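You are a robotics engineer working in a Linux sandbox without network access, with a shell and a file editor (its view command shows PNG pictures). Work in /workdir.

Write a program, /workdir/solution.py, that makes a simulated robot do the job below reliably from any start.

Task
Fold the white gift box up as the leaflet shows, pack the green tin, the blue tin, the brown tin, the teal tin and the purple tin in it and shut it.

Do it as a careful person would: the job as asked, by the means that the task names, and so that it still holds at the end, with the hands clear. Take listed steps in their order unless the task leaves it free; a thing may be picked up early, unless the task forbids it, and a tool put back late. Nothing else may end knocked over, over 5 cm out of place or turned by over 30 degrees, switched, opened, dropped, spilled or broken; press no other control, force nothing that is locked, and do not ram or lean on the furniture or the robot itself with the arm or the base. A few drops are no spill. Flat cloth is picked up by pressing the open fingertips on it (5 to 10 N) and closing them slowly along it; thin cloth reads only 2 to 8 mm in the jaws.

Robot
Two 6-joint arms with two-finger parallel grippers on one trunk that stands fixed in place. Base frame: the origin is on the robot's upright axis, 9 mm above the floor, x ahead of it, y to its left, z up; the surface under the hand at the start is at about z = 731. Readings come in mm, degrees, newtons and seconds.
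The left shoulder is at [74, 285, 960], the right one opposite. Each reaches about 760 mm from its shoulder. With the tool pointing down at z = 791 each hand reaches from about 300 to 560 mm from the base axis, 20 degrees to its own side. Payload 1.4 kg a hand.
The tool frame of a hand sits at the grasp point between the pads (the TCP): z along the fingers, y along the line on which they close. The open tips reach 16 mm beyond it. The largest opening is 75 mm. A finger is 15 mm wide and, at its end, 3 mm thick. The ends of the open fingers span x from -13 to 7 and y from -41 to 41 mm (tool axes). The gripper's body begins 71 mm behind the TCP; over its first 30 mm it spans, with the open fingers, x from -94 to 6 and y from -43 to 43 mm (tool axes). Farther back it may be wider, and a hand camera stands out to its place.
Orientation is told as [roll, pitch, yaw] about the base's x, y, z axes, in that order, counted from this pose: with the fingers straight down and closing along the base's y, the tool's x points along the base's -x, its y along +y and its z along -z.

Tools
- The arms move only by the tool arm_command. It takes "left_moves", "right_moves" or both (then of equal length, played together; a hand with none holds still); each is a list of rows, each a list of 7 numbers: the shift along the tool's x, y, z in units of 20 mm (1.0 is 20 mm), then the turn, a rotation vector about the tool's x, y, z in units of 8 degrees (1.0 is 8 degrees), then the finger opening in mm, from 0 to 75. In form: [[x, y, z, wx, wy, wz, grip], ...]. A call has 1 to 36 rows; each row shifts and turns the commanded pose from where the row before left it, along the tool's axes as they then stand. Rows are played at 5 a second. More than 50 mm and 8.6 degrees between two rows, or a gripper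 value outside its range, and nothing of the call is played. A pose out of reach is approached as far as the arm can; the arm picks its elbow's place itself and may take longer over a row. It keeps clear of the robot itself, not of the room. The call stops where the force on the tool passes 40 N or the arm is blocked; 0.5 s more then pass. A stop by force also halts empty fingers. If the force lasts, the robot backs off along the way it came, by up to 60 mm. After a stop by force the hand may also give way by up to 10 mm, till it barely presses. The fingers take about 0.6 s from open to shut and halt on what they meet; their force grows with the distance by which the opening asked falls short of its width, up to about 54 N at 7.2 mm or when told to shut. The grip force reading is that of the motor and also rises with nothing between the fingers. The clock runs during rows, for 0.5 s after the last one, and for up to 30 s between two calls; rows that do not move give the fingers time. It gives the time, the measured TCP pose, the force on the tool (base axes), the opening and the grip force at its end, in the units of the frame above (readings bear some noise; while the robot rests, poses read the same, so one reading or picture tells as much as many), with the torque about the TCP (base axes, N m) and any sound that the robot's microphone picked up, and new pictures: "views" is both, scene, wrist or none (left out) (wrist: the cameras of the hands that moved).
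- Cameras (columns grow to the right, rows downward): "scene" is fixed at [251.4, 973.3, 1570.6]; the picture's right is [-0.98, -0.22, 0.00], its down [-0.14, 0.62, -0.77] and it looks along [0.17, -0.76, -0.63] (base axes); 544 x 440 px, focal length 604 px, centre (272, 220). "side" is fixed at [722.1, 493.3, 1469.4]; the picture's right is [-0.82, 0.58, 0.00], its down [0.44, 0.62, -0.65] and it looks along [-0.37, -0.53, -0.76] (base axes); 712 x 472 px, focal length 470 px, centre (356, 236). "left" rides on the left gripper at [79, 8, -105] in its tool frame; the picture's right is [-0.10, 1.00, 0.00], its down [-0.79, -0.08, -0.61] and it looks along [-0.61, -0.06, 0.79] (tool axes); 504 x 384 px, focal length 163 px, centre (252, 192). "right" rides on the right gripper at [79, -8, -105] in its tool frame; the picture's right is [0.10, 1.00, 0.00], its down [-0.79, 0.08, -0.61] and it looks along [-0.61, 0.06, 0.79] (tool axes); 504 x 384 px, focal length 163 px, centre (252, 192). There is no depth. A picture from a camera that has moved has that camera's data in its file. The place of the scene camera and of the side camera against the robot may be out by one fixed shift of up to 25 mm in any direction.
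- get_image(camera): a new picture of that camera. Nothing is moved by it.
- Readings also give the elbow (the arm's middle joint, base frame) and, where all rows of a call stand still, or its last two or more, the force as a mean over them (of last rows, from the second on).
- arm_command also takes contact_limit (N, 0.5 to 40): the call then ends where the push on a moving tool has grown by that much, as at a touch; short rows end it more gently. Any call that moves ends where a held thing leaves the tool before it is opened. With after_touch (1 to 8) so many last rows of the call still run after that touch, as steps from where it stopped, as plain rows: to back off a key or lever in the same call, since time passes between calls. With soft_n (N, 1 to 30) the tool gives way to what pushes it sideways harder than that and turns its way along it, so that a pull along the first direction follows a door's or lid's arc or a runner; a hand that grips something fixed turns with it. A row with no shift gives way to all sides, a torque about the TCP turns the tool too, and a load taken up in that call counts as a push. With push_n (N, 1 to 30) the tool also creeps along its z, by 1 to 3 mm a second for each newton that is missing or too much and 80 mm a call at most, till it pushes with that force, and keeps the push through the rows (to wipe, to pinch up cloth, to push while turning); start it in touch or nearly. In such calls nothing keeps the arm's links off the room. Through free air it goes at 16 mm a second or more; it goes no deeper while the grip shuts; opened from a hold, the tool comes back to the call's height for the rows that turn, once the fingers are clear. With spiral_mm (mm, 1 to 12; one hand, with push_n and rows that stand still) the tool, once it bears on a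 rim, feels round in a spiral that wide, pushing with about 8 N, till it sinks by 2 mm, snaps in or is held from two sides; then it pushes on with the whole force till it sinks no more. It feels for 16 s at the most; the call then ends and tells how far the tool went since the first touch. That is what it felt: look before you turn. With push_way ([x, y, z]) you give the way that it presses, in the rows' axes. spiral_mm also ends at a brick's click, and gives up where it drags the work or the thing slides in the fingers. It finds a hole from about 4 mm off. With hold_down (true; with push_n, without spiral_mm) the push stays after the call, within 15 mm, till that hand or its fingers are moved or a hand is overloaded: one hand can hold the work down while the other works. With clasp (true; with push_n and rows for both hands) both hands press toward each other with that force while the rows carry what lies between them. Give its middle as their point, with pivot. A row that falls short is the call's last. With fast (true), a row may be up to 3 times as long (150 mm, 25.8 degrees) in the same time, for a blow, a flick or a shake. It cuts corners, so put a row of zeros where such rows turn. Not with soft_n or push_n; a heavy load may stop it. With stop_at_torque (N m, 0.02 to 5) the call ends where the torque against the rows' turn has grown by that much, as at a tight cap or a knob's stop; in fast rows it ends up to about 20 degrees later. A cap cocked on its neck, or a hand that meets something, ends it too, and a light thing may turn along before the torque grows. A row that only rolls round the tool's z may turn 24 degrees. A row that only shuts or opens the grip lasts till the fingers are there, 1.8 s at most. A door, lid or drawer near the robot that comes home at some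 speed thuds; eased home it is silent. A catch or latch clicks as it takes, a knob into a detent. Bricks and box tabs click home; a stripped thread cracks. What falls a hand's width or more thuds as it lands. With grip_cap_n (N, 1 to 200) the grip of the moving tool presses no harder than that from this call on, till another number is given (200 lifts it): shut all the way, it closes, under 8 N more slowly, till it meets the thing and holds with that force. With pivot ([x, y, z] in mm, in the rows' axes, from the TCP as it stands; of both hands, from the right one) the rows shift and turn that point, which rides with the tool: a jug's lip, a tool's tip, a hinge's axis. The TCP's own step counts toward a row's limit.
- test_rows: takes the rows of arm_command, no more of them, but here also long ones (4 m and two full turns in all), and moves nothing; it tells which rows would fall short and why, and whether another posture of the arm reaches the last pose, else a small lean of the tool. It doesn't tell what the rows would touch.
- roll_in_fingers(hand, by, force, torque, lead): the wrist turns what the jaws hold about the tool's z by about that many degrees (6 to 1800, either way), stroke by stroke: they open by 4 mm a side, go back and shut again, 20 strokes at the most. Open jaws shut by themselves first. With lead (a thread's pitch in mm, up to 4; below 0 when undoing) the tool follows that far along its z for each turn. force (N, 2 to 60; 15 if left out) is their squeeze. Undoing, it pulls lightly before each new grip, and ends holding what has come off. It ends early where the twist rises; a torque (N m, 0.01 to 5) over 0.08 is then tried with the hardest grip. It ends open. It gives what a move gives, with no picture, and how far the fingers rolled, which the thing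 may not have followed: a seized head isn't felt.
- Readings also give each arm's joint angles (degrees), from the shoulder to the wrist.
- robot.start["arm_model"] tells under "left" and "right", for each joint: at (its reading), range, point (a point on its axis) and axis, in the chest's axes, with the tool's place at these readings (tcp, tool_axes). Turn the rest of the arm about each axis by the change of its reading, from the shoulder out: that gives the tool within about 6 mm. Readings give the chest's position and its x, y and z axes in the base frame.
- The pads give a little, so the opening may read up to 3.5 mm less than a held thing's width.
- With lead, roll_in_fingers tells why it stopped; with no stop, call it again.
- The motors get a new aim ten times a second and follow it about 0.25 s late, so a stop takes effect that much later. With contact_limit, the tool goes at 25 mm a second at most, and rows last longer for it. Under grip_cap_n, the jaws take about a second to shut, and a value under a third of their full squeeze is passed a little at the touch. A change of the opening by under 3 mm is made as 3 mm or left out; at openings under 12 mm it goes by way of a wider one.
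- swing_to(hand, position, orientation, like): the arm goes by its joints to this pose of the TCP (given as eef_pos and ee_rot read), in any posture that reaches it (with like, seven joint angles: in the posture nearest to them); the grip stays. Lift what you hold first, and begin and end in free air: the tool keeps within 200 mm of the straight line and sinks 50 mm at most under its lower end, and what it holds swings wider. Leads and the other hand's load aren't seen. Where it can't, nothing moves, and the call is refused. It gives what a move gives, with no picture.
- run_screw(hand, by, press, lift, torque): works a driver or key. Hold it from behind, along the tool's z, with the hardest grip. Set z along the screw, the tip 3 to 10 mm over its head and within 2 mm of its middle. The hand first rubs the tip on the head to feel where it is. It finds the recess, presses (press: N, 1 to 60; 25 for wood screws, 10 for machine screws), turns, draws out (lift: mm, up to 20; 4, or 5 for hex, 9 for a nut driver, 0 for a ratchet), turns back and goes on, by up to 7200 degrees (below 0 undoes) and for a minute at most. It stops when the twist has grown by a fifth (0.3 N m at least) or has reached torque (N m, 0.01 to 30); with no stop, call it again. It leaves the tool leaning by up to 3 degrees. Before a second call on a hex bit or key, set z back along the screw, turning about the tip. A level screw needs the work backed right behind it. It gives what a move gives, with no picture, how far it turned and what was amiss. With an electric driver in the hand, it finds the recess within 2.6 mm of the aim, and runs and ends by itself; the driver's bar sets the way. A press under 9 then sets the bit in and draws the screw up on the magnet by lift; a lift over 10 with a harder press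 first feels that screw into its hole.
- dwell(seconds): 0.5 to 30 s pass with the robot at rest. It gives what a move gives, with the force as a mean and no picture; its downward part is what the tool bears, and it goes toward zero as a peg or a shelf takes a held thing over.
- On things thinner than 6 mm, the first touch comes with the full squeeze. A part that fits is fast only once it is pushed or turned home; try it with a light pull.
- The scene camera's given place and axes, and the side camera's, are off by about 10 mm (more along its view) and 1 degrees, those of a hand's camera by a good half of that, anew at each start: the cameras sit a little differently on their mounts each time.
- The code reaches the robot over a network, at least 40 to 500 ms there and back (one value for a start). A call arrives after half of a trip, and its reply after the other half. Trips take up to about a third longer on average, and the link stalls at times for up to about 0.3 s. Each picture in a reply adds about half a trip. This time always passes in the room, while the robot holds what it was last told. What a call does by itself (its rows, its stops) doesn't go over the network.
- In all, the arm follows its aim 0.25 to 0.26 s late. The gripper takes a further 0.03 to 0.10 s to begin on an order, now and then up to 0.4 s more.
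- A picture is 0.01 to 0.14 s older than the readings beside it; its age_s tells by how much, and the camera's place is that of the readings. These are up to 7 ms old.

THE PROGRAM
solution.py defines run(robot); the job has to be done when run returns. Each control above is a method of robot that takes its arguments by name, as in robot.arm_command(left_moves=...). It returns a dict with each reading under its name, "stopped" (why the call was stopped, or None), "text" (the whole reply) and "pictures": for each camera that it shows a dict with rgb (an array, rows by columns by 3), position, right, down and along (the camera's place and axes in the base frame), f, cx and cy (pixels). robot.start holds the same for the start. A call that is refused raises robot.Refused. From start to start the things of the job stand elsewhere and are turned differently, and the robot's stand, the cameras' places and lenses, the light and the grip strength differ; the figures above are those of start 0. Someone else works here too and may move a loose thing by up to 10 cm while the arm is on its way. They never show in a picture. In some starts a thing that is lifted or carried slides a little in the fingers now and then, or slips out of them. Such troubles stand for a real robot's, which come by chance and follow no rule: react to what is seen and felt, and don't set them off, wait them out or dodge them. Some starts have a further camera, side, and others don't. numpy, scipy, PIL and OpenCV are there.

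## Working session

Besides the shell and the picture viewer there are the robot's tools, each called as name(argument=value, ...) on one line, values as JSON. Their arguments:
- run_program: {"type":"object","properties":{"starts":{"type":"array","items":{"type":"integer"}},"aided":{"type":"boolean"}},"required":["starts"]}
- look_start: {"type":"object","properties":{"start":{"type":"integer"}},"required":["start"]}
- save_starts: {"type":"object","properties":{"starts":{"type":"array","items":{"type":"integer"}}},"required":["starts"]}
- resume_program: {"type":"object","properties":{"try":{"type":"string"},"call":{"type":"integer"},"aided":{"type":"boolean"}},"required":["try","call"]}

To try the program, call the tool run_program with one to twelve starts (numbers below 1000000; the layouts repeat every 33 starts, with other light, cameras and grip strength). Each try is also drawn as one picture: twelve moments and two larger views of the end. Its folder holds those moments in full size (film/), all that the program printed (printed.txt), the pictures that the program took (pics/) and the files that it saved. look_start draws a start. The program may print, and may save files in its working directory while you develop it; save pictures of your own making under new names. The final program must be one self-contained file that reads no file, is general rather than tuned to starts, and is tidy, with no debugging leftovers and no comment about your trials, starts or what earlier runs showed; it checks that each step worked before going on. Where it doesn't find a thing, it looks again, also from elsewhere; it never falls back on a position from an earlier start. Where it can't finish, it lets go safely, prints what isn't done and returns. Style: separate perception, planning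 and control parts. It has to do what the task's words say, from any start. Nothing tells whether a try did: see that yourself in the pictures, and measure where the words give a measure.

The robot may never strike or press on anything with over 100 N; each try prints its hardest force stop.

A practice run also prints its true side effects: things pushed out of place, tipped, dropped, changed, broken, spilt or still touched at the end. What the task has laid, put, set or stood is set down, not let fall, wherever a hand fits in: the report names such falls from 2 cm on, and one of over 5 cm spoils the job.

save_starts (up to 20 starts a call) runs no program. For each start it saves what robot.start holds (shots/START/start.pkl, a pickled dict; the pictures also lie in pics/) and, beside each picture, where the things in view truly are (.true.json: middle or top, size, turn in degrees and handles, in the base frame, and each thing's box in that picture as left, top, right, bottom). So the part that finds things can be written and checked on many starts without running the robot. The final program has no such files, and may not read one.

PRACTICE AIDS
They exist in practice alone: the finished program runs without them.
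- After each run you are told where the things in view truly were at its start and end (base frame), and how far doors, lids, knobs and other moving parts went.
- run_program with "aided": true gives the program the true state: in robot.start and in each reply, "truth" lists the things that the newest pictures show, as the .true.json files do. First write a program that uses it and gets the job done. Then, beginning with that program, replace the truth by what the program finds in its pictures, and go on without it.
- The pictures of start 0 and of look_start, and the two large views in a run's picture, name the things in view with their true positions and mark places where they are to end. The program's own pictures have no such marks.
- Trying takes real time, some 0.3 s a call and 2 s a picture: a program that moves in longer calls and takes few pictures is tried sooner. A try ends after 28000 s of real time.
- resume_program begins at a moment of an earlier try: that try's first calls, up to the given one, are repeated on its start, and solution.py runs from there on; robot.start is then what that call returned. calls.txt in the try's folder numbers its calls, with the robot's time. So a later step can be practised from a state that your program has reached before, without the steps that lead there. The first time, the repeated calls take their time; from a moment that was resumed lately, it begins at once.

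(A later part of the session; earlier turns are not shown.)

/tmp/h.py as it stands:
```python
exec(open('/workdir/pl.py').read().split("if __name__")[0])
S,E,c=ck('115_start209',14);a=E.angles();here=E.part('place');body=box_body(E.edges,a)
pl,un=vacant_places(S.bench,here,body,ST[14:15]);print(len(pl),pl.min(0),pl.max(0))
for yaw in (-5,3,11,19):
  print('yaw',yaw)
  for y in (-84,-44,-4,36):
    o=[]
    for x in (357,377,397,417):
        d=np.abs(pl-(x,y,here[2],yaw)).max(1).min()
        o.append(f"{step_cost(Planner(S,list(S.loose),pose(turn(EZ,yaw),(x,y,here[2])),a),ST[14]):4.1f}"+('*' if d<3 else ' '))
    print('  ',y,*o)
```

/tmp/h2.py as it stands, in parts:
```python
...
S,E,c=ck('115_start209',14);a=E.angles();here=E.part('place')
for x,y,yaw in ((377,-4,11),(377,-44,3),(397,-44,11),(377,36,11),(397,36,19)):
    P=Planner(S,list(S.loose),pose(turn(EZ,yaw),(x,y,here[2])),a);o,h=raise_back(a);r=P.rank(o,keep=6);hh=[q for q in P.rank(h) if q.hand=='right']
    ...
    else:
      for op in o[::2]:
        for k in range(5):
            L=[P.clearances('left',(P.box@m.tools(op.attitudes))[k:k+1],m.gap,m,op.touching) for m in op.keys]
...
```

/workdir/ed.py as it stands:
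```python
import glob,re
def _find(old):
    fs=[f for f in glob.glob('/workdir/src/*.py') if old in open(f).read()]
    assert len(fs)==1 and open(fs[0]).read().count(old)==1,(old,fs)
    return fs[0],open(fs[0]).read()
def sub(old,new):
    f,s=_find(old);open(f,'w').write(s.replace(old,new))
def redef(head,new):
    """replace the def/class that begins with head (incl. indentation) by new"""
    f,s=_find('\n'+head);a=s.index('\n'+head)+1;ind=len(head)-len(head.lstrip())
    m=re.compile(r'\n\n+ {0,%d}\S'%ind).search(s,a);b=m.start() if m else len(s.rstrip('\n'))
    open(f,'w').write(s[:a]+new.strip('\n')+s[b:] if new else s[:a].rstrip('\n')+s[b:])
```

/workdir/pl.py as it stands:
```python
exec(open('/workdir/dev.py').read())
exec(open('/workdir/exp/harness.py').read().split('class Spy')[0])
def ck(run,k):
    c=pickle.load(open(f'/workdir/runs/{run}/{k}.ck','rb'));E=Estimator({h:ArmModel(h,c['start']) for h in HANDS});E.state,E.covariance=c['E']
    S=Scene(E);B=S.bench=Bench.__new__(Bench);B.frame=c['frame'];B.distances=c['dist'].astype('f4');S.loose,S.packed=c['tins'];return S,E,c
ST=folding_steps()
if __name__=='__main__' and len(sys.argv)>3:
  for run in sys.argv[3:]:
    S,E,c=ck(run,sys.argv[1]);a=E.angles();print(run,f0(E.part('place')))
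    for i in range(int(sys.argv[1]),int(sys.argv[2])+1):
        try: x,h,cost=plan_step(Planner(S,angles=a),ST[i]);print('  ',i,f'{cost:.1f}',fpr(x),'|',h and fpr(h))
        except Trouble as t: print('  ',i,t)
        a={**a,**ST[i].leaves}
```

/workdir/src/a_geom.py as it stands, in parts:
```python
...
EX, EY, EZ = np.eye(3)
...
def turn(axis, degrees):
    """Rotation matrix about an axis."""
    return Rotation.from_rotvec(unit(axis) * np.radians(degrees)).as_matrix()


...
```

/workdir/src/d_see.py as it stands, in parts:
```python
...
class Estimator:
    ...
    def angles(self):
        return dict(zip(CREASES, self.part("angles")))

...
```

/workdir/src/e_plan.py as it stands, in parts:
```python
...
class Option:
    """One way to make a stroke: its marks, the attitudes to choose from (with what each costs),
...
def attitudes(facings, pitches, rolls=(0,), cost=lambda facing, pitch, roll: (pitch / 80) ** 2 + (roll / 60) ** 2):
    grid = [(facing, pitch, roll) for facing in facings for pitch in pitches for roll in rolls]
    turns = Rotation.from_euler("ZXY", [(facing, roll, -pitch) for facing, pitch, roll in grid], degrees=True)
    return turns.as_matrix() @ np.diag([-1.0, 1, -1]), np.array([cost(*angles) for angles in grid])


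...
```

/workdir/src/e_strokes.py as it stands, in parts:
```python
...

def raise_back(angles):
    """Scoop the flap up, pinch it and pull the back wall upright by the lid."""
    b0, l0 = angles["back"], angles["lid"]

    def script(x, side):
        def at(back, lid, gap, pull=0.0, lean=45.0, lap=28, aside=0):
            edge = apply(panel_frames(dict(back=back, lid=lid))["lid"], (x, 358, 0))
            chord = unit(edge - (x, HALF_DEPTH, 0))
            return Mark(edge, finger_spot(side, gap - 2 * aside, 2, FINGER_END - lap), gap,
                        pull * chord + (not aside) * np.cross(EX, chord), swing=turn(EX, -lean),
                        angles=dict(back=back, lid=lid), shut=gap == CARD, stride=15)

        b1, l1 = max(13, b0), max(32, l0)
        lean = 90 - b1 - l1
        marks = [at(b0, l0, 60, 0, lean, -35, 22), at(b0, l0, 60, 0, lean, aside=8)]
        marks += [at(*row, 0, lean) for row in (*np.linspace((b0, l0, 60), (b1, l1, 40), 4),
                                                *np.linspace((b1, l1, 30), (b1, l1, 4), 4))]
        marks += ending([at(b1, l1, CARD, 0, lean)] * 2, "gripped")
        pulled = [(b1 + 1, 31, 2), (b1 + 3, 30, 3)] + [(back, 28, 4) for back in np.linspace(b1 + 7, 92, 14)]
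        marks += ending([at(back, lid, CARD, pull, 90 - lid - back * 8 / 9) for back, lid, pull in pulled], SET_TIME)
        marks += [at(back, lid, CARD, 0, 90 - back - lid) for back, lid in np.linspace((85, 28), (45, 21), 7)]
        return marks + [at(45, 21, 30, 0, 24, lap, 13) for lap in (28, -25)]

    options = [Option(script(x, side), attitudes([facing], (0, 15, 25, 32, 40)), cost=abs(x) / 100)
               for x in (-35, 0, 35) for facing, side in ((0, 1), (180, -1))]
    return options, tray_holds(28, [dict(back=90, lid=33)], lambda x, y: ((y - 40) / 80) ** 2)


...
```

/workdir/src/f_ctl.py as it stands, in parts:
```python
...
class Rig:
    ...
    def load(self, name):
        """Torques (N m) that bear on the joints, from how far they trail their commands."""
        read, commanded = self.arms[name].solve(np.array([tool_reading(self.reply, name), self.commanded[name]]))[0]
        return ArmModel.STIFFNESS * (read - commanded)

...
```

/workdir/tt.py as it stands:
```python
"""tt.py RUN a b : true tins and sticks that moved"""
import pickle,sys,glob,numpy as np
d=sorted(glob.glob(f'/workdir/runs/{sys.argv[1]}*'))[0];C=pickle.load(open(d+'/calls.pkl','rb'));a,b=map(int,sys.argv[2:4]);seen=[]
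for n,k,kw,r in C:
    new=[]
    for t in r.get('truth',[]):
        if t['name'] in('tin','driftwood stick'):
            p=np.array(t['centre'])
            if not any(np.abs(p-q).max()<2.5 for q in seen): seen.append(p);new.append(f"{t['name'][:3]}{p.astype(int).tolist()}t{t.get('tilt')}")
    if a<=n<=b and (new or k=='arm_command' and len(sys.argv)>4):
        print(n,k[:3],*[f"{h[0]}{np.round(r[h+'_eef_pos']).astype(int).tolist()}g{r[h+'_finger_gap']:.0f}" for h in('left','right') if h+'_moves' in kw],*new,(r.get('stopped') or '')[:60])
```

```bash
cd /workdir && python3 - <<'E'
exec(open('/workdir/ed.py').read())
sub('''    """Scoop the flap up, pinch it and pull the back wall upright by the lid."""
    b0, l0 = angles["back"], angles["lid"]

    def script(x, side):
''','''    """Scoop the flap up, pinch it and pull the back wall upright by the lid. The pinch may swivel for more reach."""
    b0, l0 = angles["back"], angles["lid"]
    b1, l1 = max(13, b0), max(32, l0)

    def script(x, side, swivel):
''')
sub('''                        pull * chord + (not aside) * np.cross(EX, chord), swing=turn(EX, -lean),
''','''                        pull * chord + (not aside) * np.cross(EX, chord),
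                        swing=turn(EX, -lean) @ turn(EY, np.interp(back - b1, (0, 32), (0, -side * swivel))),
''')
sub('''        b1, l1 = max(13, b0), max(32, l0)
        lean =''','''        lean =''')
sub('''    options = [Option(script(x, side), attitudes([facing], (0, 15, 25, 32, 40)), cost=abs(x) / 100)
               for x in (-35, 0, 35) for facing, side in ((0, 1), (180, -1))]''','''    options = [Option(script(x, side, swivel), attitudes([facing], range(0, 41, 8)), cost=abs(x) / 100 + swivel / 30)
               for x, swivel in product((-35, 0, 35), (0, 30)) for facing, side in ((0, 1), (180, -1))]''')
E
python3 /tmp/h.py; python3 pl.py 14 14 $(ls runs | grep ^115) | paste - - | cut -c1-150
```

```text
325 [286.9 -83.6 740.6  -9.4] [506.9  96.4 740.6  46.6]
yaw -5
   -84 14.0  14.0  14.0  14.0 
   -44 14.0* 14.0  14.0  14.0 
   -4 14.0  14.0  14.0  14.0 
   36 14.0  14.0  14.0  14.0 
yaw 3
   -84 14.0  14.0* 14.0  14.0 
   -44 14.0* 14.0* 14.0  14.0 
   -4  4.9* 14.0   4.9  14.0 
   36 14.0  14.0  14.0  14.0 
yaw 11
   -84 14.0* 14.0* 14.0* 14.0 
   -44 14.0* 14.0* 14.0* 14.0 
   -4 14.0* 14.0* 14.0  14.0 
   36 14.0* 14.0  14.0  14.0 
yaw 19
   -84 14.0  14.0  14.0* 14.0 
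   -44 14.0  14.0  14.0* 14.0 
   -4 14.0  14.0  14.0* 14.0*
   36 14.0  14.0  14.0* 14.0 
115_start201 [403 99 745 5]	   14 2.8 l[35 357](0,32,-24) | r[-45 -20](90,42,0)
115_start202 [425 33 727 9]	   14 2.6 l[35 356](-0,40,-24) | r[-45 -20](-60,-0,25)
115_start204 [430 70 745 -2]	   14 2.5 l[-35 357](0,32,-24) | r[45 -20](30,20,25)
115_start209 [377 -4 741 11]	   14 the two hands can't get there together
115_start214 [414 61 740 9]	   14 2.7 l[35 356](-0,40,-24) | r[-45 -20](-30,-0,25)
115_start216 [393 146 739 9]	   14 2.4 l[35 356](0,32,-24) | r[-45 -20](-30,-0,25)
115_start219 [419 172 731 1]	   14 2.6 l[35 356](0,32,-24) | r[-45 -20](-30,-0,25)
115_start223 [396 93 744 7]	   14 2.5 l[35 356](0,32,-24) | r[-45 -20](-60,-0,25)
115_start226 [425 36 734 9]	   14 2.7 l[35 356](-0,40,-24) | r[-45 -20](-60,-0,25)
115_start229 [426 98 740 5]	   14 2.6 l[35 356](0,32,-24) | r[-45 -20](-30,-0,25)
```

```bash
cd /workdir && sed -i 's/for op in o\[::2\]/for op in o[2::4]/; s/for k in range(5)/for k in range(4)/; s/,(397,-44,11),(377,36,11)//' /tmp/h2.py && python3 /tmp/h2.py
```

```text
377 -4 11 0 227
     -35.0 0 reach=-13@12/18 trunk=-5@2/18 things=-11@0/18;     -35.0 1 reach=-3@13/18 trunk=-20@2/18;     -35.0 2 trunk=-31@2/18;     -35.0 3 trunk=-31@2/18;
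     0.0 0 reach=-20@12/18 things=-33@0/18;     0.0 1 reach=-3@12/18 things=-18@2/18;     0.0 2 trunk=-9@1/18;     0.0 3 trunk=-23@1/18;
     35.0 0 reach=-20@13/18 things=-44@1/18;     35.0 1 reach=-4@12/18 things=-43@2/18;     35.0 2 things=-28@2/18;     35.0 3 box=-3@12/18 trunk=-5@1/18 things=-8@2/18;
377 -44 3 1 7.8 l[0 356](-0,62,-24) box=-5 | 215
     181 r[-45 -45](90,34,-12) trunk=-3 6.5 [347 348 298 286 270 252 267 259 235 190 108 -2 -50 -27 53 147 214 227]
397 36 19 0 227
     -35.0 0 reach=-12@12/18 trunk=-15@2/18;     -35.0 1 reach=-5@13/18 trunk=-25@2/18;     -35.0 2 trunk=-31@2/18;     -35.0 3 trunk=-31@2/18;
     0.0 0 reach=-15@12/18 trunk=-3@2/18 things=-13@2/18;     0.0 1 reach=-3@12/18 trunk=-17@2/18;     0.0 2 trunk=-25@2/18;     0.0 3 trunk=-30@2/18;
     35.0 0 reach=-19@12/18 things=-43@2/18;     35.0 1 reach=-3@12/18 things=-28@2/18;     35.0 2 trunk=-9@1/18 things=-8@2/18;     35.0 3 box=-3@12/18 trunk=-23@1/18;
```

```bash
cd /workdir && python3 - <<'E'
import re
exec(open('/workdir/ed.py').read())
old=open('src_bak_115/e_strokes.py').read();a=old.index('def raise_back');b=old.index('\n\n\n',a)
redef('def raise_back',old[a:b])
E
python3 tt.py 115_start229 0 2000 | grep dri | sed 's/tin\[[^]]*\]t[0-9]*//g' | cut -c1-200; python3 - <<'E'
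import pickle,glob,numpy as np
for d in sorted(glob.glob('/workdir/runs/11[25]_*')+glob.glob('/workdir/runs/10[38]_*')):
    try: C=pickle.load(open(d+'/calls.pkl','rb'))
    except Exception: continue
    seen={};out=[]
    for n,k,kw,r in C:
        for t in r.get('truth',[]):
            if t['name']!='tin' and 'gift' not in t['name']:
                p=np.array(t['centre']);L=seen.setdefault(t['name'],[])
                dd=min([np.linalg.norm(p-q) for q in L]+[999])
                if dd>2.5:
                    L.append(p)
                    if dd<45: out.append(f"#{n} {t['name'][:8]} {dd:.0f}")
    if out: print(d[14:],out[:12])
E
```

```text
2 arm l[267, 398, 968]g75      dri[419, -216, 750]t0 
10 arm r[527, -96, 968]g75 dri[533, -179, 750]t0 dri[599, -200, 750]t0 dri[480, -217, 750]t0 dri[653, -167, 750]t0 
1617 arm l[345, 415, 1001]g74 dri[419, -221, 750]t0 
1656 arm l[344, 415, 1002]g75 dri[419, -229, 750]t0 dri[535, -191, 750]t0 
1695 arm l[344, 416, 1000]g75 dri[420, -233, 750]t0 dri[479, -220, 750]t0 
103_start120 ['#539 drag kno 23']
103_start130 ['#353 driftwoo 5']
112_start174 ['#44 leaflet 4']
115_start219 ['#507 drag kno 32']
115_start229 ['#1617 driftwoo 5', '#1656 driftwoo 8', '#1656 driftwoo 12', '#1695 driftwoo 4', '#1695 driftwoo 3']
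```

```bash
cd /workdir && cat mk.sh && grep -n '# DEV' src/*.py && wc -l src/*.py && ls runs | tail -15
```

```text
cd /workdir; cat src/*.py exp/harness.py > solution.py; echo "$1" >> solution.py; [ -n "$2" ] && cat exp/$2.py >> solution.py; python3 -m py_compile solution.py
src/d_see.py:469:        self.last = (view, hidden, outline, fits)  # DEV
src/e_plan.py:201:                                            least={kind: gap[k] for kind, gap in least.items()},  # DEV
src/e_plan.py:237:                    choice.least["other arm"] = gaps[index]  # DEV
src/g_job.py:157:        state == "gripped" or print("     miss", miss @ self.estimator.box()[:3, :3])  # DEV
   126 src/a_geom.py
   159 src/b_arm.py
    68 src/c_box.py
   474 src/d_see.py
   146 src/d_seeb.py
   144 src/d_seec.py
   289 src/e_plan.py
   503 src/e_strokes.py
   288 src/e_tsteps.py
   140 src/f_ctl.py
   355 src/g_job.py
  2692 total
114_start145
115_start201
115_start202
115_start204
115_start209
115_start214
115_start216
115_start219
115_start223
115_start226
115_start229
116_start229
117_start223
118_start219
119_start219
```

```bash
cd /workdir && cat src/*.py | grep -v '# DEV' > solution.py && python3 -m py_compile solution.py && awk 'length>120' solution.py | wc -l && sed -n 195,205p src/e_plan.py && sed -n 230,240p src/e_plan.py && sed -n 465,474p src/d_see.py && cat src/g_job.py
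```

```text
0
                    alive = alive[fair]
            if len(alive):
                total = option.costs[alive] + self.strain(least) + self.misgivings(hand, tools[0, alive])
                choices += [SimpleNamespace(hand=hand, attitude=option.attitudes[alive[k]], cost=total[k],
                                            hover=option.hover, marks=option.marks, keys=option.keys,
                                            tools=tools[:, alive[k]],
                                            least={kind: gap[k] for kind, gap in least.items()},  # DEV
                                            **option.details) for k in np.argsort(total)[:keep]]
        return sorted(choices, key=lambda choice: choice.cost)

    def best(self, options, hands=HANDS, others=None):
                    if len(alive):
                        spheres = np.column_stack(self.arms[hand].hull(self.commands(hand, tool, mark), OPEN))
                        gaps[alive] = np.minimum(gaps[alive], sphere_gaps(hulls[alive, :, :3], hulls[0, :, 3], spheres)
                                                 - self.ARMS_APART)
                total += self.strain({"other arm": gaps})
                if len(alive) and total[alive].min() < best[2]:
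                    index = alive[total[alive].argmin()]
                    choice.least["other arm"] = gaps[index]  # DEV
                    best = (choice, mates[index], total[index])
        if best[0] is None:
            raise OutOfReach("the two hands can't get there together")
                                            np.linalg.inv(prior), change)
            change += step
        fits = (np.abs(misses) < 1.2 + 0.4 * outline.band) & (trust > 0.1)
        quality = np.average(fits, weights=np.where(outline.on_card, 0.2, 1))
        self.last = (view, hidden, outline, fits)  # DEV
        if quality > 0.45:
            self._absorb(rates, prior, change, information)
            view.in_box = start @ twist(change[:6])
        return quality



class Job:
    """Makes the strokes one after another and checks what each has done."""

    ATTEMPTS, ZEALS = 4, (1, 1.15, 1, 0.85, 1.3, 1.1, 1)
    LOOKOUTS = (None, 0), ("right", -200), ("left", 0), ("right", 0), ("right", -340), ("left", 190)

    def __init__(self, robot):
        self.rig, self.cameras = Rig(robot), list(robot.start["pictures"])
        self.eyes = [vec(*picture["position"])
                     for name, picture in robot.start["pictures"].items() if name not in HANDS]
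        self.estimator = self.rig.estimator
        self.scene, self.steps = Scene(self.estimator), folding_steps()
        self.engaged, self.tried, self.setbacks, self.doing = [], [], {}, "looking for the box"

    def run(self):
        self.survey()
        for step in self.steps[:-1]:
            self.fold(step)
        self.pack()
        self.check([OPEN_LID])
        self.fold(self.steps[-1])

    # Looking

    def planner(self):
        return Planner(self.scene)

    def views(self):
        return [self.rig.view(camera) for camera in self.cameras]

    def glance(self, hand):
        """A picture from a hand's camera. If the box doesn't fit it, all cameras look for the box."""
        view = self.rig.view(hand)
        if self.scene.other_places([view]) or self.scene.follow_box(view) < POOR_FIT:
            if not self.scene.find_box([self.rig.view(camera) for camera in self.cameras if camera != hand] + [view]):
                raise Trouble("the box isn't where it should be")
        return view

    def look(self, without=(), missing=()):
        """Find the box, but for what hangs on some creases, and the tins with all cameras: from where
        the hands wait and, while the box or one of the missing tins isn't seen, from other places."""
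        found = []
        for hand, along in self.LOOKOUTS:
            if hand:
                self.attempt(partial(self.rest, other_hand(hand)),
                             partial(self.look_over, hand, apply(self.estimator.box(), (-40, along, 0))))
            views = self.views()
            if self.scene.find_box(views, without):
                found = views
                self.scene.follow_tins(views)
                if all(colour in self.scene.tin_places() for colour in missing):
                    break
        if not found:
            raise Trouble("the box is nowhere to be seen")
        return found

    def survey(self):
        for facing in (0, 35, -35):
            if facing:
                self.rig.play({hand: [Aim(tool_at(apply(self.rig.tool(hand), TIPS), attitude(facing, 15), TIPS), OPEN)]
                               for hand in HANDS[:1]})
            views = self.views()
            if self.scene.find_blank(views):
                break
        else:
            raise Trouble("the box is nowhere to be seen")
        self.scene.survey(views)
        for along in ((190, -200), (40, -340)):
            for hand, offset in zip(HANDS, along):
                self.look_over(hand, apply(self.estimator.box(), offset * EY))
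            self.scene.survey([self.rig.view(hand) for hand in HANDS])
        self.rest(*HANDS)
        self.scene.survey(self.views())

    def look_over(self, hand, point):
        """Bring a hand's camera to where it sees across the bench past a point."""
        across, planner = self.scene.bench.frame[:3, 0], self.planner()
        spots = [point + (x, y, height) for height, x, y in product((210, 290), (-30, 30, -90), (0, -70, 70, -140))]
        self.go_to(planner.best(lookouts(planner, point + 190 * across, spots), [hand], self.others()))

    def check(self, scans):
        """Read off the pictures which of these angles the creases have."""
        self.scene.read_angles(self.look(scans[0][0]), scans)

    # Moving

    def others(self):
        planner = self.planner()
        return {other_hand(hand): planner.spheres(hand, self.rig.commanded[hand], self.rig.tool(hand))
                for hand in HANDS}

    def go_to(self, choice):
        hand, aim = choice.hand, choice.hover.aim(choice.attitude).placed(self.estimator.box())
        now = self.rig.aim[hand]
        if steps_between(now.tool, aim.tool, 20, 6) > 1:
            way = self.planner().way(hand, now.tool, aim.tool, max(aim.gap, now.gap), self.others()[hand])
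            self.rig.play({hand: [Aim(tool, aim.gap) for tool in way[2::3]] + [aim]})

    def rest(self, *hands):
        for hand in hands:
            self.go_to(resting_place(self.planner(), hand, self.eyes, self.others()))

    def make_way(self, choice):
        """Have the other hand wait clear of a stroke."""
        planner, idle = self.planner(), other_hand(choice.hand)
        taken = np.vstack([self.others()[idle],
                           *planner.spheres(choice.hand, planner.commands(choice.hand, choice.tools), choice.tools)])
        self.go_to(resting_place(planner, idle, self.eyes, {idle: taken}))

    def approach(self, choice):
        """Go to where a stroke begins and make sure that the box is still where it was planned for."""
        before, self.tried = self.estimator.box(), [(choice.hand, choice.tools[0])]
        self.go_to(choice)
        view = self.glance(choice.hand)
        if steps_between(before, self.estimator.box(), 25, 8) > 1:
            raise Trouble("the box has moved")
        return view

    def follow(self, choice, helper=None, partner=None, holding=False):
        """Lead a hand through its marks. A helper braces against its push; a partner moves along with it."""
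        rig, paths = self.rig, {}
        movers, braced = [choice] + [partner] * bool(partner), helper and rig.aim[helper.hand]
        self.engaged += movers
        for marks in zip(*[[mover.hover] + mover.marks for mover in movers]):
            for mover, mark in zip(movers, marks):
                paths.setdefault(mover.hand, []).append(mark.aim(mover.attitude).placed(self.estimator.box()))
            mark, aim = marks[0], paths[choice.hand][-1]
            if helper:
                box = self.estimator.box()
                force = mark.support * braced.force - (1 - mark.support / 2) * aim.force * (1, 1, 0)
                paths.setdefault(helper.hand, []).append(
                    Aim(box @ mark.carry @ inverse(box) @ braced.tool, braced.gap, force, shut=braced.shut))
            if mark.then:
                rig.play(paths, holding)
                paths = {}
            if mark.then == "settle":
                rig.settle(choice.hand)
            elif mark.then == "feel":
                for mover, mark in zip(movers, marks):
                    self.feel(mover, mark)
            elif mark.then == "alone":
                self.let_go(helper)
                helper = None
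            elif isinstance(mark.then, str):
                self.make_sure(choice.hand, mark.then)
            elif mark.then:
                rig.wait(mark.then)
        if paths:
            rig.play(paths)

    def make_sure(self, hand, state):
        """Break a stroke off unless the readings show a hand in this state."""
        aim, miss = self.rig.aim[hand], self.rig.miss(hand)
        _, along, up = miss @ self.estimator.box()[:3, :3]
        state == "gripped" or print("     miss", miss @ self.estimator.box()[:3, :3])  # DEV
        if state == "gripped" and self.rig.gap(hand) < aim.opening() + 0.8:
            raise Trouble("there is nothing between the fingers")
        if state == "arrived" and miss @ unit(aim.force) > 12 or state == "sunk" and up < -5:
            raise Trouble("something is in the way")
        if state == "borne" and max(abs(along), abs(up)) > 6:
            raise Trouble("the fingertips don't rest where they should")

    def feel(self, choice, mark):
        """Correct the height by fingertips that bear on the bench, going lower if they don't yet."""
        for _ in range(2):
            if self.estimator.feel(choice.hand, self.rig.joints(choice.hand), mark.spot, mark.point[2]) > -3:
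                return
            self.rig.play({choice.hand: [mark.aim(choice.attitude).placed(self.estimator.box())]})

    def unload(self, hand):
        """Take the load off a hand where it is."""
        aim = self.rig.aim[hand]
        if aim.force.any():
            idle = Aim(self.rig.tool(hand), aim.gap, shut=aim.shut)
            self.rig.play({hand: [aim.toward(idle, share) for share in (0.4, 0.8, 1)]})

    def let_go(self, choice):
        """Free a hand from what it touches. A tin in its fingers is set down first."""
        hand, rig, box = choice.hand, self.rig, self.estimator.box()
        self.engaged = [other for other in self.engaged if other is not choice]
        self.unload(hand)
        aim, tool = rig.aim[hand], rig.tool(hand)
        gripping = rig.gap(hand) > aim.opening() + 0.8
        if gripping and hasattr(choice, "level"):
            tool[2, 3] = box[2, 3] + choice.level + 8
        gap = min(OPEN, rig.gap(hand) + 16) if gripping or 0 < aim.gap < 15 else aim.gap
        away = box[:3, :3] @ choice.away if choice.away else -70 * tool[:3, 2]
        rig.play({hand: [Aim(tool, aim.gap, shut=aim.shut, stride=8), Aim(tool, gap, stride=8),
                         Aim(pose(None, away) @ tool, gap, stride=15)]})

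    def clear_hands(self, *first):
        """Free both hands and bring them to rest. A hand that is hindered tries again once the other has gone."""
        engaged = self.engaged[::-1]
        hands = dict.fromkeys([*first, *(choice.hand for choice in engaged), *HANDS])
        moves = ([partial(self.unload, choice.hand) for choice in engaged]
                 + [partial(self.let_go, choice) for choice in engaged]
                 + [partial(self.rest, hand) for hand in hands])
        for _ in range(2):
            moves = [move for move in moves if not self.attempt(move)]

    def attempt(self, *actions):
        """Whether these actions go through, one after another."""
        try:
            for action in actions:
                action()
        except Trouble as trouble:
            print(f"{self.doing}: {trouble}")
            return False
        return True

    def perform(self, choice, **how):
        self.follow(choice, **how)
        self.engaged = [other for other in self.engaged if other is how.get("helper")]

    # Folding

    def fold(self, step):
        """Try a step till it holds, each time in another way and with another push."""
        for tries, zeal in enumerate(self.ZEALS):
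            margin = step.margin if tries < 2 else 0
            for earlier in () if self.done(step, margin) else step.needs:
                self.fold(earlier)
            if self.done(step, margin):
                return
            self.doing, self.scene.setbacks = step.label, self.setbacks.setdefault(step, [])
            self.attempt(partial(self.make_room, step), partial(self.make_strokes, step, zeal))
            self.estimator.expect_shift(4, 2)
            self.clear_hands()
            self.check(step.scans)
            if not self.done(step, margin):
                self.setbacks[step] += self.tried
                step.strokes, step.otherwise = step.otherwise, step.strokes
        if not self.done(step, 0):
            raise Trouble("the fold doesn't hold")

    def done(self, step, margin):
        return step.done(self.estimator.angles(), self.rig.clicks, margin)

    def make_strokes(self, step, zeal):
        choice, helper, _ = plan_step(self.planner(), step)
        if hasattr(choice, "y"):
            choice.marks = choice.script(helper.y - choice.y)
        choice.marks = [mark.but(force=mark.force * (zeal, zeal, 1)) for mark in choice.marks]
        self.make_way(helper or choice)
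        if helper:
            self.approach(helper)
            self.follow(helper)
            self.expect(helper.bends, 6)
        self.approach(choice)
        self.perform(choice, helper=helper)
        self.expect(step.leaves, 6)
        step.silent_turns -= 1
        self.unload(other_hand(choice.hand))
        self.rest(choice.hand)

    def expect(self, angles, spread):
        for name, angle in angles.items():
            self.estimator.expect_angle(name, angle, spread)

    def has_room(self, steps):
        """Whether the first of these steps can be made here, and with it those that work on the same part."""
        together = {raise_front: 3, bend_rim: 2, loosen_lid: 2}.get(steps[0].strokes, 1)
        angles = accumulate([step.leaves for step in steps], lambda bent, more: {**bent, **more},
                            initial=self.estimator.angles())
        return all(step_cost(Planner(self.scene, angles=bent), step) < FAIR
                   for step, bent in zip(steps[:together], angles))

    def make_room(self, step):
        """Where a step is hard to make, move the box, and first the tins that are in its way.
        The box trails the soft arms, so each further move aims farther beyond the goal."""
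        alike = [step] + [later for later in self.steps[self.steps.index(step) + 1:]
                          if later.suits == step.suits and not self.done(later, 0)]
        if self.has_room(alike):
            return
        goal, colours, swept = better_place(self.scene, alike)
        for colour in colours:
            self.move_tin(colour, lambda: tin_parking(self.scene, colour, swept, self.scene.loose[colour]))
        for moves in range(4):
            near = steps_between(self.estimator.box(), goal, 9, 3)
            if near == 1 or moves and near < 4 and self.has_room(alike):
                return
            choice, partner, _ = box_move(self.planner(), blend(self.estimator.box(), goal, 1 + 0.8 * moves / near))
            self.make_way(choice)
            for mover in filter(None, (choice, partner)):
                self.approach(mover)
            self.perform(choice, partner=partner)
            self.estimator.expect_shift(10, 4, goal)
            self.clear_hands(choice.hand)
            self.look()

    # Packing

    def inspect(self, view, colour):
        """Find a tin in a close picture; says whether it and any that crowd it are as they were thought to be."""
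        scene, expected = self.scene, self.scene.tin_places()[colour]
        if not scene.sight_tin([view], colour, expected + square_grid(5, 130)):
            raise Trouble(f"the {colour} tin isn't where it should be")
        places = scene.tin_places()
        crowd = [name for name in places if np.linalg.norm(places[name] - places[colour]) < 1.8 * TIN_RADIUS]
        return (all([scene.examine_tin(view, name) for name in crowd if name == colour or name in scene.loose])
                and np.linalg.norm(scene.tin_places()[colour] - expected) < 15)

    def move_tin(self, colour, plan):
        """Make a planned stroke on a tin once the hand's camera has seen it as the plan has it,
        and see where the stroke has left it. Where there is no plan, a close look may show why."""
        scene = self.scene
        for _ in range(self.ATTEMPTS):
            try:
                choice = plan()
            except OutOfReach:
                choice = tin_lookout(scene, colour)
            self.make_way(choice)
            as_planned = self.inspect(self.approach(choice), colour)
            if colour in scene.packed:
                return
            if as_planned and not choice.script:
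                break
            if as_planned:
                choice.marks = choice.script(apply(inverse(self.estimator.box()), scene.loose[colour]))
                self.perform(choice, holding=True)
                scene.on_edge.pop(colour, None)
                scene.note_tin(colour, apply(self.estimator.box(), choice.goal))
                self.inspect(self.glance(choice.hand), colour)
                return
        raise Trouble(f"there is no getting at the {colour} tin")

    def pack(self):
        scene, failures = self.scene, dict.fromkeys(TIN_HUES, 0)
        for _ in range(6 * len(TIN_HUES)):
            if len(scene.packed) == len(TIN_HUES):
                return self.clear_hands()
            front = apply(self.estimator.box(), (-40, -150, 0))
            colour = min((name for name in TIN_HUES if name not in scene.packed),
                         key=lambda name: 150 * failures[name] + np.linalg.norm(scene.loose.get(name, front) - front))
            self.doing, scene.setbacks = f"packing the {colour} tin", self.setbacks.setdefault(colour, [])
            move = partial(self.move_tin, colour, partial(tin_packing, scene, colour))
            if colour not in scene.loose or not self.attempt(move):
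                failures[colour] += 1
                scene.setbacks += self.tried
                self.clear_hands()
                scene.note_tin(colour, None)
                self.look(missing=[colour])
        raise Trouble("it can't be got into the box")


def run(robot):
    job = Job(robot)
    try:
        job.run()
    except (Trouble, robot.Refused) as trouble:
        print(f"Not done from {job.doing} on: {trouble}")
        with suppress(robot.Refused):
            job.clear_hands()
```

```bash
cd /workdir && cat exp/harness.py && cat src/f_ctl.py
```

```text
import time,pickle,traceback,copy
NOSIDE=0;RESUME=None;UNTIL=99;AID=False;STEPS=0;CHECKS=999
np.set_printoptions(suppress=True,precision=1,linewidth=200)
TN={'left side':'side-','right side':'side+','left front ear':'front ear-','right front ear':'front ear+','left back ear':'back ear-','right back ear':'back ear+','front wall':'front','wall top':'rim','inner wall':'inner','back wall':'back','lid':'lid','left lid wing':'wing-','right lid wing':'wing+','lid flap':'flap'}
def f0(v): return '['+' '.join(f'{x:.0f}' for x in v)+']'
def fpr(c):
    e=Rotation.from_matrix(c.marks[-1].swing@c.attitude@np.diag([-1.,1,-1])).as_euler('ZXY',degrees=True)
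    return f'{c.hand[0]}{f0(c.marks[0].point[:2])}({e[0]:.0f},{-e[2]:.0f},{e[1]:.0f})'+''.join(f' {k}={v:.0f}' for k,v in c.least.items() if v<1)
class Spy:
    def __init__(s,robot):
        s.r=robot;s.start=dict(robot.start);s.start['pictures']={k:v for k,v in s.start['pictures'].items() if not(NOSIDE and k=='side')};s.Refused=robot.Refused;s.n=0;s.calls=[];s.ang={};s.tins=[];s.place=None;s.take(robot.start)
    def take(s,r):
        if r.get('truth'): s.tins=[t['centre'] for t in r['truth'] if t['name']=='tin']
        for t in r.get('truth',[]):
            if t['name']=='white gift box': s.place=vec(*t['centre'][:2],t['foot_top_z'][0],t['yaw']);s.tilt=t['tilt']
            elif 'now' in t and t['name'][15:] in TN: s.ang[TN[t['name'][15:]]]=t['now']
    def __getattr__(s,k):
        def f(**kw):
            if k=='test_rows':
                r=s.r.test_rows(**kw);s.n+=1;s.tr=r['text'];'heard' in s.tr and print('   !! test_rows',s.n,s.tr[-80:]);return r
            r=getattr(s.r,k)(**kw);s.n+=1;s.take(r);s.calls.append((s.n,k,kw,{a:b for a,b in r.items() if a!='pictures'}))
            extra=[l for l in r['text'].split('\n') if not l.startswith(('stops so','left_','right_','time_s','chest','left joints allow','right joints allow','taken','head pan')) and 'so far' not in l]
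            if extra: print('   !!',s.n,[e.replace('hand out of reach, approached as far as the arm can','OOR')[:110] for e in extra])
            return r
        return f
class Stop(Exception): pass
def pack_view(v): return dict(name=v.name,png=cv2.imencode('.png',v.rgb)[1],pic={k:x for k,x in v.picture.items() if k!='rgb'},joints=v.joints,gaps=v.gaps,**v.dev)
_vi=View.__init__
def _vinit(s,name,picture,*a): _vi(s,name,picture,*a);s.picture=picture
View.__init__=_vinit
def pick_ck(st):
    cks=[pickle.load(open('/workdir/runs/%s/%s.ck'%r,'rb')) for r in (RESUME if isinstance(RESUME,list) else [RESUME])]
    return min(cks,key=lambda c:abs(c['rig']['reply']['time_s']-st['time_s'])/20+sum(np.abs(np.subtract(c['rig']['reply'][k],st[k])).sum() for k in ('left_eef_pos','right_eef_pos')))
CH=36;_send=Rig._send
def _chunked(s,orders):
    for i in range(0,len(orders),CH):
        rest=_send(s,orders[i:i+CH])
        if CH<36:
            h=TRACED[0];E=s.estimator;B=E.box();sp=s.robot
            T=inverse(B)@s.tool(h);ch={k:v for k,v in sp.ang.items() if abs(v-SHOWN.get(k,0))>.6};SHOWN.update(ch)
            print('      ',sp.n,*[apply(T,finger_spot(d,s.gap(h),6)).round(1) for d in (-1,1)],'F'+f0(-s.force(h)@B[:3,:3]),*[f'{k}={v:.0f}' for k,v in ch.items()])
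        if rest: return rest+orders[i+CH:]
    return []
Rig._send=_chunked
BOTH=0;FS='';FINE=0;TRACED=[0];SHOWN={}
class DevJob(Job):
    def __init__(s,robot):
        s.spy=Spy(robot);s.ck=ck=RESUME and pick_ck(robot.start);s.shots=[];s.checks=[]
        if ck: s.spy.start=ck['start'];vars(s.spy).update(ck['spy'])
        super().__init__(s.spy);E=s.estimator;view=s.rig.view;s.at=ck['at'] if ck else -1
        def spied(camera):
            v=view(camera);v.dev=dict(n=s.spy.n,ang=dict(s.spy.ang),place=s.spy.place,tins=s.spy.tins,state=E.state.copy(),cov=E.covariance.astype('f4'),loose=dict(s.scene.loose),packed=dict(s.scene.packed),doing=s.doing,k=len(s.shots));s.shots.append(pack_view(v));return v
        s.rig.view=spied
        if ck:
            E.state,E.covariance=ck['E'];vars(s.rig).update(ck['rig']);s.rig.aim={h:Aim(**a) for h,a in ck['aim'].items()}
            B=s.scene.bench=Bench.__new__(Bench);B.frame=ck['frame'];B.distances=ck['dist'].astype('f4');s.scene.loose,s.scene.packed=ck['tins'];vars(s).update(ck.get('job',{}))
    def save(s,at):
        if at>UNTIL or STEPS and at>=s.at+STEPS: raise Stop
        E=s.estimator;B=s.scene.bench
        pickle.dump(dict(at=at,start=dict(s.spy.start),spy={k:getattr(s.spy,k) for k in ('n','ang','place','tins')},E=(E.state,E.covariance),aim={h:vars(a) for h,a in s.rig.aim.items()},
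            rig={k:v for k,v in vars(s.rig).items() if k not in ('robot','arms','estimator','aim','view')},frame=B.frame,dist=np.minimum(B.distances,255).round().astype('u1'),tins=(s.scene.loose,s.scene.packed),job={k:getattr(s,k) for k in ('locked',) if hasattr(s,k)}),open(f'{at}.ck','wb'))
    def report(s,tag,names=()):
        E=s.estimator;a=E.angles();t=s.spy.ang
        print(f'  {tag} #{s.spy.n} box{f0(E.part("place"))}'+(f' err{f0(E.part("place")-s.spy.place)}' if s.spy.place is not None else ''),*[f'{k}={a[k]:.0f}/{t.get(k,np.nan):.0f}' for k in a if k in names or abs(a[k]-t.get(k,a[k]))>7])
    def tins(s):
        T=np.array(s.spy.tins).reshape(-1,3);print('  tins',*[f'{c[:2]}{f0(p[:2])}'+(f'e{np.linalg.norm((T-p)[:,:2],axis=1).min():.0f}' if len(T) else '') for c,p in s.scene.loose.items()])
    def survey(s):
        if not s.ck: super().survey();s.report('survey');s.tins()
    def fold(s,step,*a):
        if s.deep: return super().fold(step,*a)
        at=s.steps.index(step);at+=at==len(s.steps)-1
        if at>=s.at: s.save(at);print(f'{at} {step.label} #{s.spy.n}');s.deep=1;super().fold(step);s.deep=0
    deep=0
    def pack(s):
        at=len(s.steps)-1
        if at>=s.at: s.save(at);print(f'{at} pack #{s.spy.n}');s.tins();super().pack()
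    def check(s,scans):
        step=next((t for t in s.steps if t.scans is scans and t.label==s.doing),s.steps[-1]);r=super().check(scans);s.report('check',step.leaves)
        for k,v in s.spy.ang.items():
            if AID and abs(s.estimator.angles()[k]-v)>(4 if k in step.leaves else 12): s.estimator.expect_angle(k,v,3)
        s.checks.append(1)
        if len(s.checks)>=CHECKS: raise Stop
        return r
    def follow(s,c,*a,**k):
        global CH
        n=s.spy.n;FEEL.clear();TRACED[0]=c.hand;CH=FINE if FINE and ('helper' in k or BOTH) and re.search(FS,s.doing) else 36
        try: super().follow(c,*a,**k)
        finally: CH=36;print('   ',fpr(c),f'#{n}',f0(c.goal) if hasattr(c,'goal') else '',*FEEL)
    def move_tin(s,c,plan):
        super().move_tin(c,plan);T=np.array(s.spy.tins).reshape(-1,3);p=s.scene.tin_places()[c]
        print('    ',c,'packed'*(c in s.scene.packed),f0(apply(inverse(s.estimator.box()),p)),f'e{np.linalg.norm((T-p)[:,:2],axis=1).min():.0f}' if len(T) else '')
    def make_room(s,step):
        b=s.estimator.box();super().make_room(step)
        if not np.allclose(b,s.estimator.box()): s.report('moved')
_ex=Scene.examine_tin
def _examine(s,v,c):
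    r=_ex(s,v,c)
    if not r or c in s.on_edge: print('     POSTURE',c,r,f0(apply(inverse(s.estimator.box()),s.tin_places()[c])),c in s.on_edge and f'az{azimuth(s.on_edge[c]):.0f} w{np.linalg.norm(s.on_edge[c]):.3f}')
    return r
Scene.examine_tin=_examine
_fe=Estimator.feel
def _feel(s,*a):
    m=_fe(s,*a);FEEL.append(f'{m:.1f}');return m
FEEL=[];Estimator.feel=_feel
_bp=better_place
def better_place(*a):
    r=_bp(*a);print('  goal',f0([*r[0][:2,3],azimuth(r[0][:3,0])]),r[1]);return r
_run=run
def run(robot):
    global Job
    jobs=[];t=time.time();c=time.process_time()
    def Job(r): jobs.append(DevJob(r));return jobs[0]
    try: _run(robot)
    except Stop: pass
    except Exception: print(traceback.format_exc()[-900:])
    j=jobs[0];import resource;print(f'END {time.time()-t:.0f}s {resource.getrusage(0).ru_maxrss//1024}M cpu {time.process_time()-c:.0f}s calls {j.spy.n} views {len(j.shots)}',vars(j.spy).get('tr','')[:50])
    pickle.dump(j.spy.calls,open('calls.pkl','wb'));pickle.dump((dict(j.spy.start),j.shots),open('views.pkl','wb'));print(' '*3100+'.')

# ---------------------------------------------------------------------------
# Control
# ---------------------------------------------------------------------------

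class Rig:
    """Turns aims into rows, making up for the arms' errors, friction and softness."""

    def __init__(self, robot):
        self.robot, self.reply, self.stop, self.clicks = robot, robot.start, None, 0
        self.arms = {name: ArmModel(name, robot.start) for name in HANDS}
        self.estimator = Estimator(self.arms)
        self.commanded = {name: tool_reading(self.reply, name) for name in HANDS}
        self.lag = {name: np.zeros(6) for name in HANDS}
        self.trim = {name: np.zeros(6) for name in HANDS}
        self.aim = {name: Aim(self.tool(name), self.gap(name)) for name in HANDS}
        self.wanted = {name: self.joints(name) for name in HANDS}

    def load(self, name):
        """Torques (N m) that bear on the joints, from how far they trail their commands."""
        read, commanded = self.arms[name].solve(np.array([tool_reading(self.reply, name), self.commanded[name]]))[0]
        return ArmModel.STIFFNESS * (read - commanded)

    def joints(self, name):
        return self.arms[name].solve(tool_reading(self.reply, name))[0] + ArmModel.FLEX * self.load(name)

    def tool(self, name):
        return self.estimator.tool(name, self.joints(name))

    def gap(self, name):
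        return self.reply[name + "_finger_gap"]

    def force(self, name):
        """The force on the fingertips that best explains the load on the joints."""
        arm, weights = self.arms[name], 1 / (ArmModel.FRICTION * ArmModel.STIFFNESS)
        rates = arm.levers(self.joints(name))[0]
        return np.linalg.lstsq(rates * weights[:, None], self.load(name) * weights, rcond=None)[0]

    def view(self, camera):
        pictures = self.reply.get("pictures") or {}
        if camera not in pictures:
            pictures = self._listen(self.robot.get_image(camera=camera))["pictures"]
        return View(camera, pictures[camera], {name: self.joints(name) for name in HANDS},
                    {name: self.gap(name) for name in HANDS})

    def _command_for(self, name, aim):
        arm, joints = self.arms[name], self.estimator.readings_for(name, aim.tool)
        travel = joints - self.wanted[name]
        self.wanted[name] = joints
        self.lag[name] = np.clip(self.lag[name] + travel / 0.3, -1, 1)
        self.trim[name] *= np.exp(-np.abs(travel).max() / 10)
        return arm.chain(joints + arm.FRICTION * self.lag[name] + self.trim[name]
                         + arm.give(joints, aim.force, aim.torque))[0]

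    def _send(self, orders):
        """Play orders, each a commanded pose and an opening for each moving hand. Gives those that a stop left over."""
        moves, poses, before = {}, dict(self.commanded), {name: self.joints(name) for name in orders[0]}
        for order in orders:
            for name, (there, gap) in order.items():
                here, poses[name] = poses[name], there
                row = [*apply(inverse(here), there[:3, 3]) / 20, *rotation_between(here, there) / 8, gap]
                moves.setdefault(name + "_moves", []).append([float(value) for value in row])
        verdict = self._listen(self.robot.test_rows(**moves))["text"]
        if "would fall short" in verdict:
            raise self._broken_off(verdict)
        self.commanded = poses
        self._take(self.robot.arm_command(**moves))
        for name, joints in before.items():
            self.estimator.arm_moved(name, np.abs(self.joints(name) - joints).max())
        if not self.stop:
            return []
        idle = {name: (poses[name], self.aim[name].opening()) for name in HANDS}
        row = re.search(r"row (\d+)", self.stop)
        return [{**idle, **order} for order in orders[min(int(row[1]) if row else 36, len(orders)) - 1:]]

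    def _listen(self, reply):
        self.clicks += reply["text"].count("click")
        return reply

    def _take(self, reply):
        """After any stop, the next rows of both hands count from where they are."""
        self.reply = self._listen(reply)
        self.stop = reply["stopped"] or "".join(re.findall(".*out of reach.*", reply["text"]))
        if self.stop:
            self.commanded = {name: tool_reading(reply, name) for name in HANDS}

    def _broken_off(self, reason):
        """Take the hands' present state as their aims."""
        self.aim = {name: Aim(self.tool(name), self.gap(name), self.force(name), shut=self.gap(name) < CARD)
                    for name in HANDS}
        self.trim = {name: np.zeros(6) for name in HANDS}
        return Trouble(reason)

    @staticmethod
    def _eased(poses, order, millimetres):
        """Orders that lead from these poses to an order in small enough steps."""
        count = max(steps_between(poses[name], goal, millimetres, 8.4) for name, (goal, _) in order.items())
        return [{name: (blend(poses[name], goal, k / count), gap) for name, (goal, gap) in order.items()}
                for k in range(1, count + 1)]

    def play(self, paths, holding=False):
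        """Lead each hand through its aims. Card that slides between the fingers is reported
        as a lost load, which only counts when `holding`."""
        orders, poses = [], dict(self.commanded)
        for leg in range(max(map(len, paths.values()))):
            ends = {name: path[min(leg, len(path) - 1)] for name, path in paths.items()}
            count = max(max(steps_between(self.aim[name].tool, end.tool, end.stride, 7.5),
                            int(np.ceil(abs(end.gap - self.aim[name].gap) / end.stride))) for name, end in ends.items())
            for k in range(1, count + 1):
                aims = {name: self.aim[name].toward(end, k / count) for name, end in ends.items()}
                order = {name: (self._command_for(name, aim), aim.opening()) for name, aim in aims.items()}
                orders += self._eased(poses, order, 48)
                poses.update({name: goal for name, (goal, _) in order.items()})
            self.aim.update(ends)
        stops = 0
        while orders:
            rest, orders = self._send(orders[:36]), orders[36:]
            if rest:
                stops += 1
                if holding or stops > 6 or "held thing" not in self.stop:
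                    raise self._broken_off(self.stop)
                orders = (self._eased(self.commanded, rest[0], 20)
                          + [{**rest[0], **order} for order in rest[1:] + orders])

    def wait(self, seconds):
        self._take(self.robot.dwell(seconds=seconds))
        if self.stop:
            raise self._broken_off(self.stop)

    def miss(self, name):
        return apply(self.aim[name].tool, (0, 0, FINGER_END)) - apply(self.tool(name), (0, 0, FINGER_END))

    def settle(self, name, tolerance=1.5, tries=3):
        """Take out what friction has left between a free hand and its aim."""
        for _ in range(tries):
            if np.linalg.norm(self.miss(name)) < tolerance:
                return
            self.trim[name] += 0.7 * np.clip(self.wanted[name] - self.joints(name), -2, 2)
            self.play({name: [self.aim[name]]})
```

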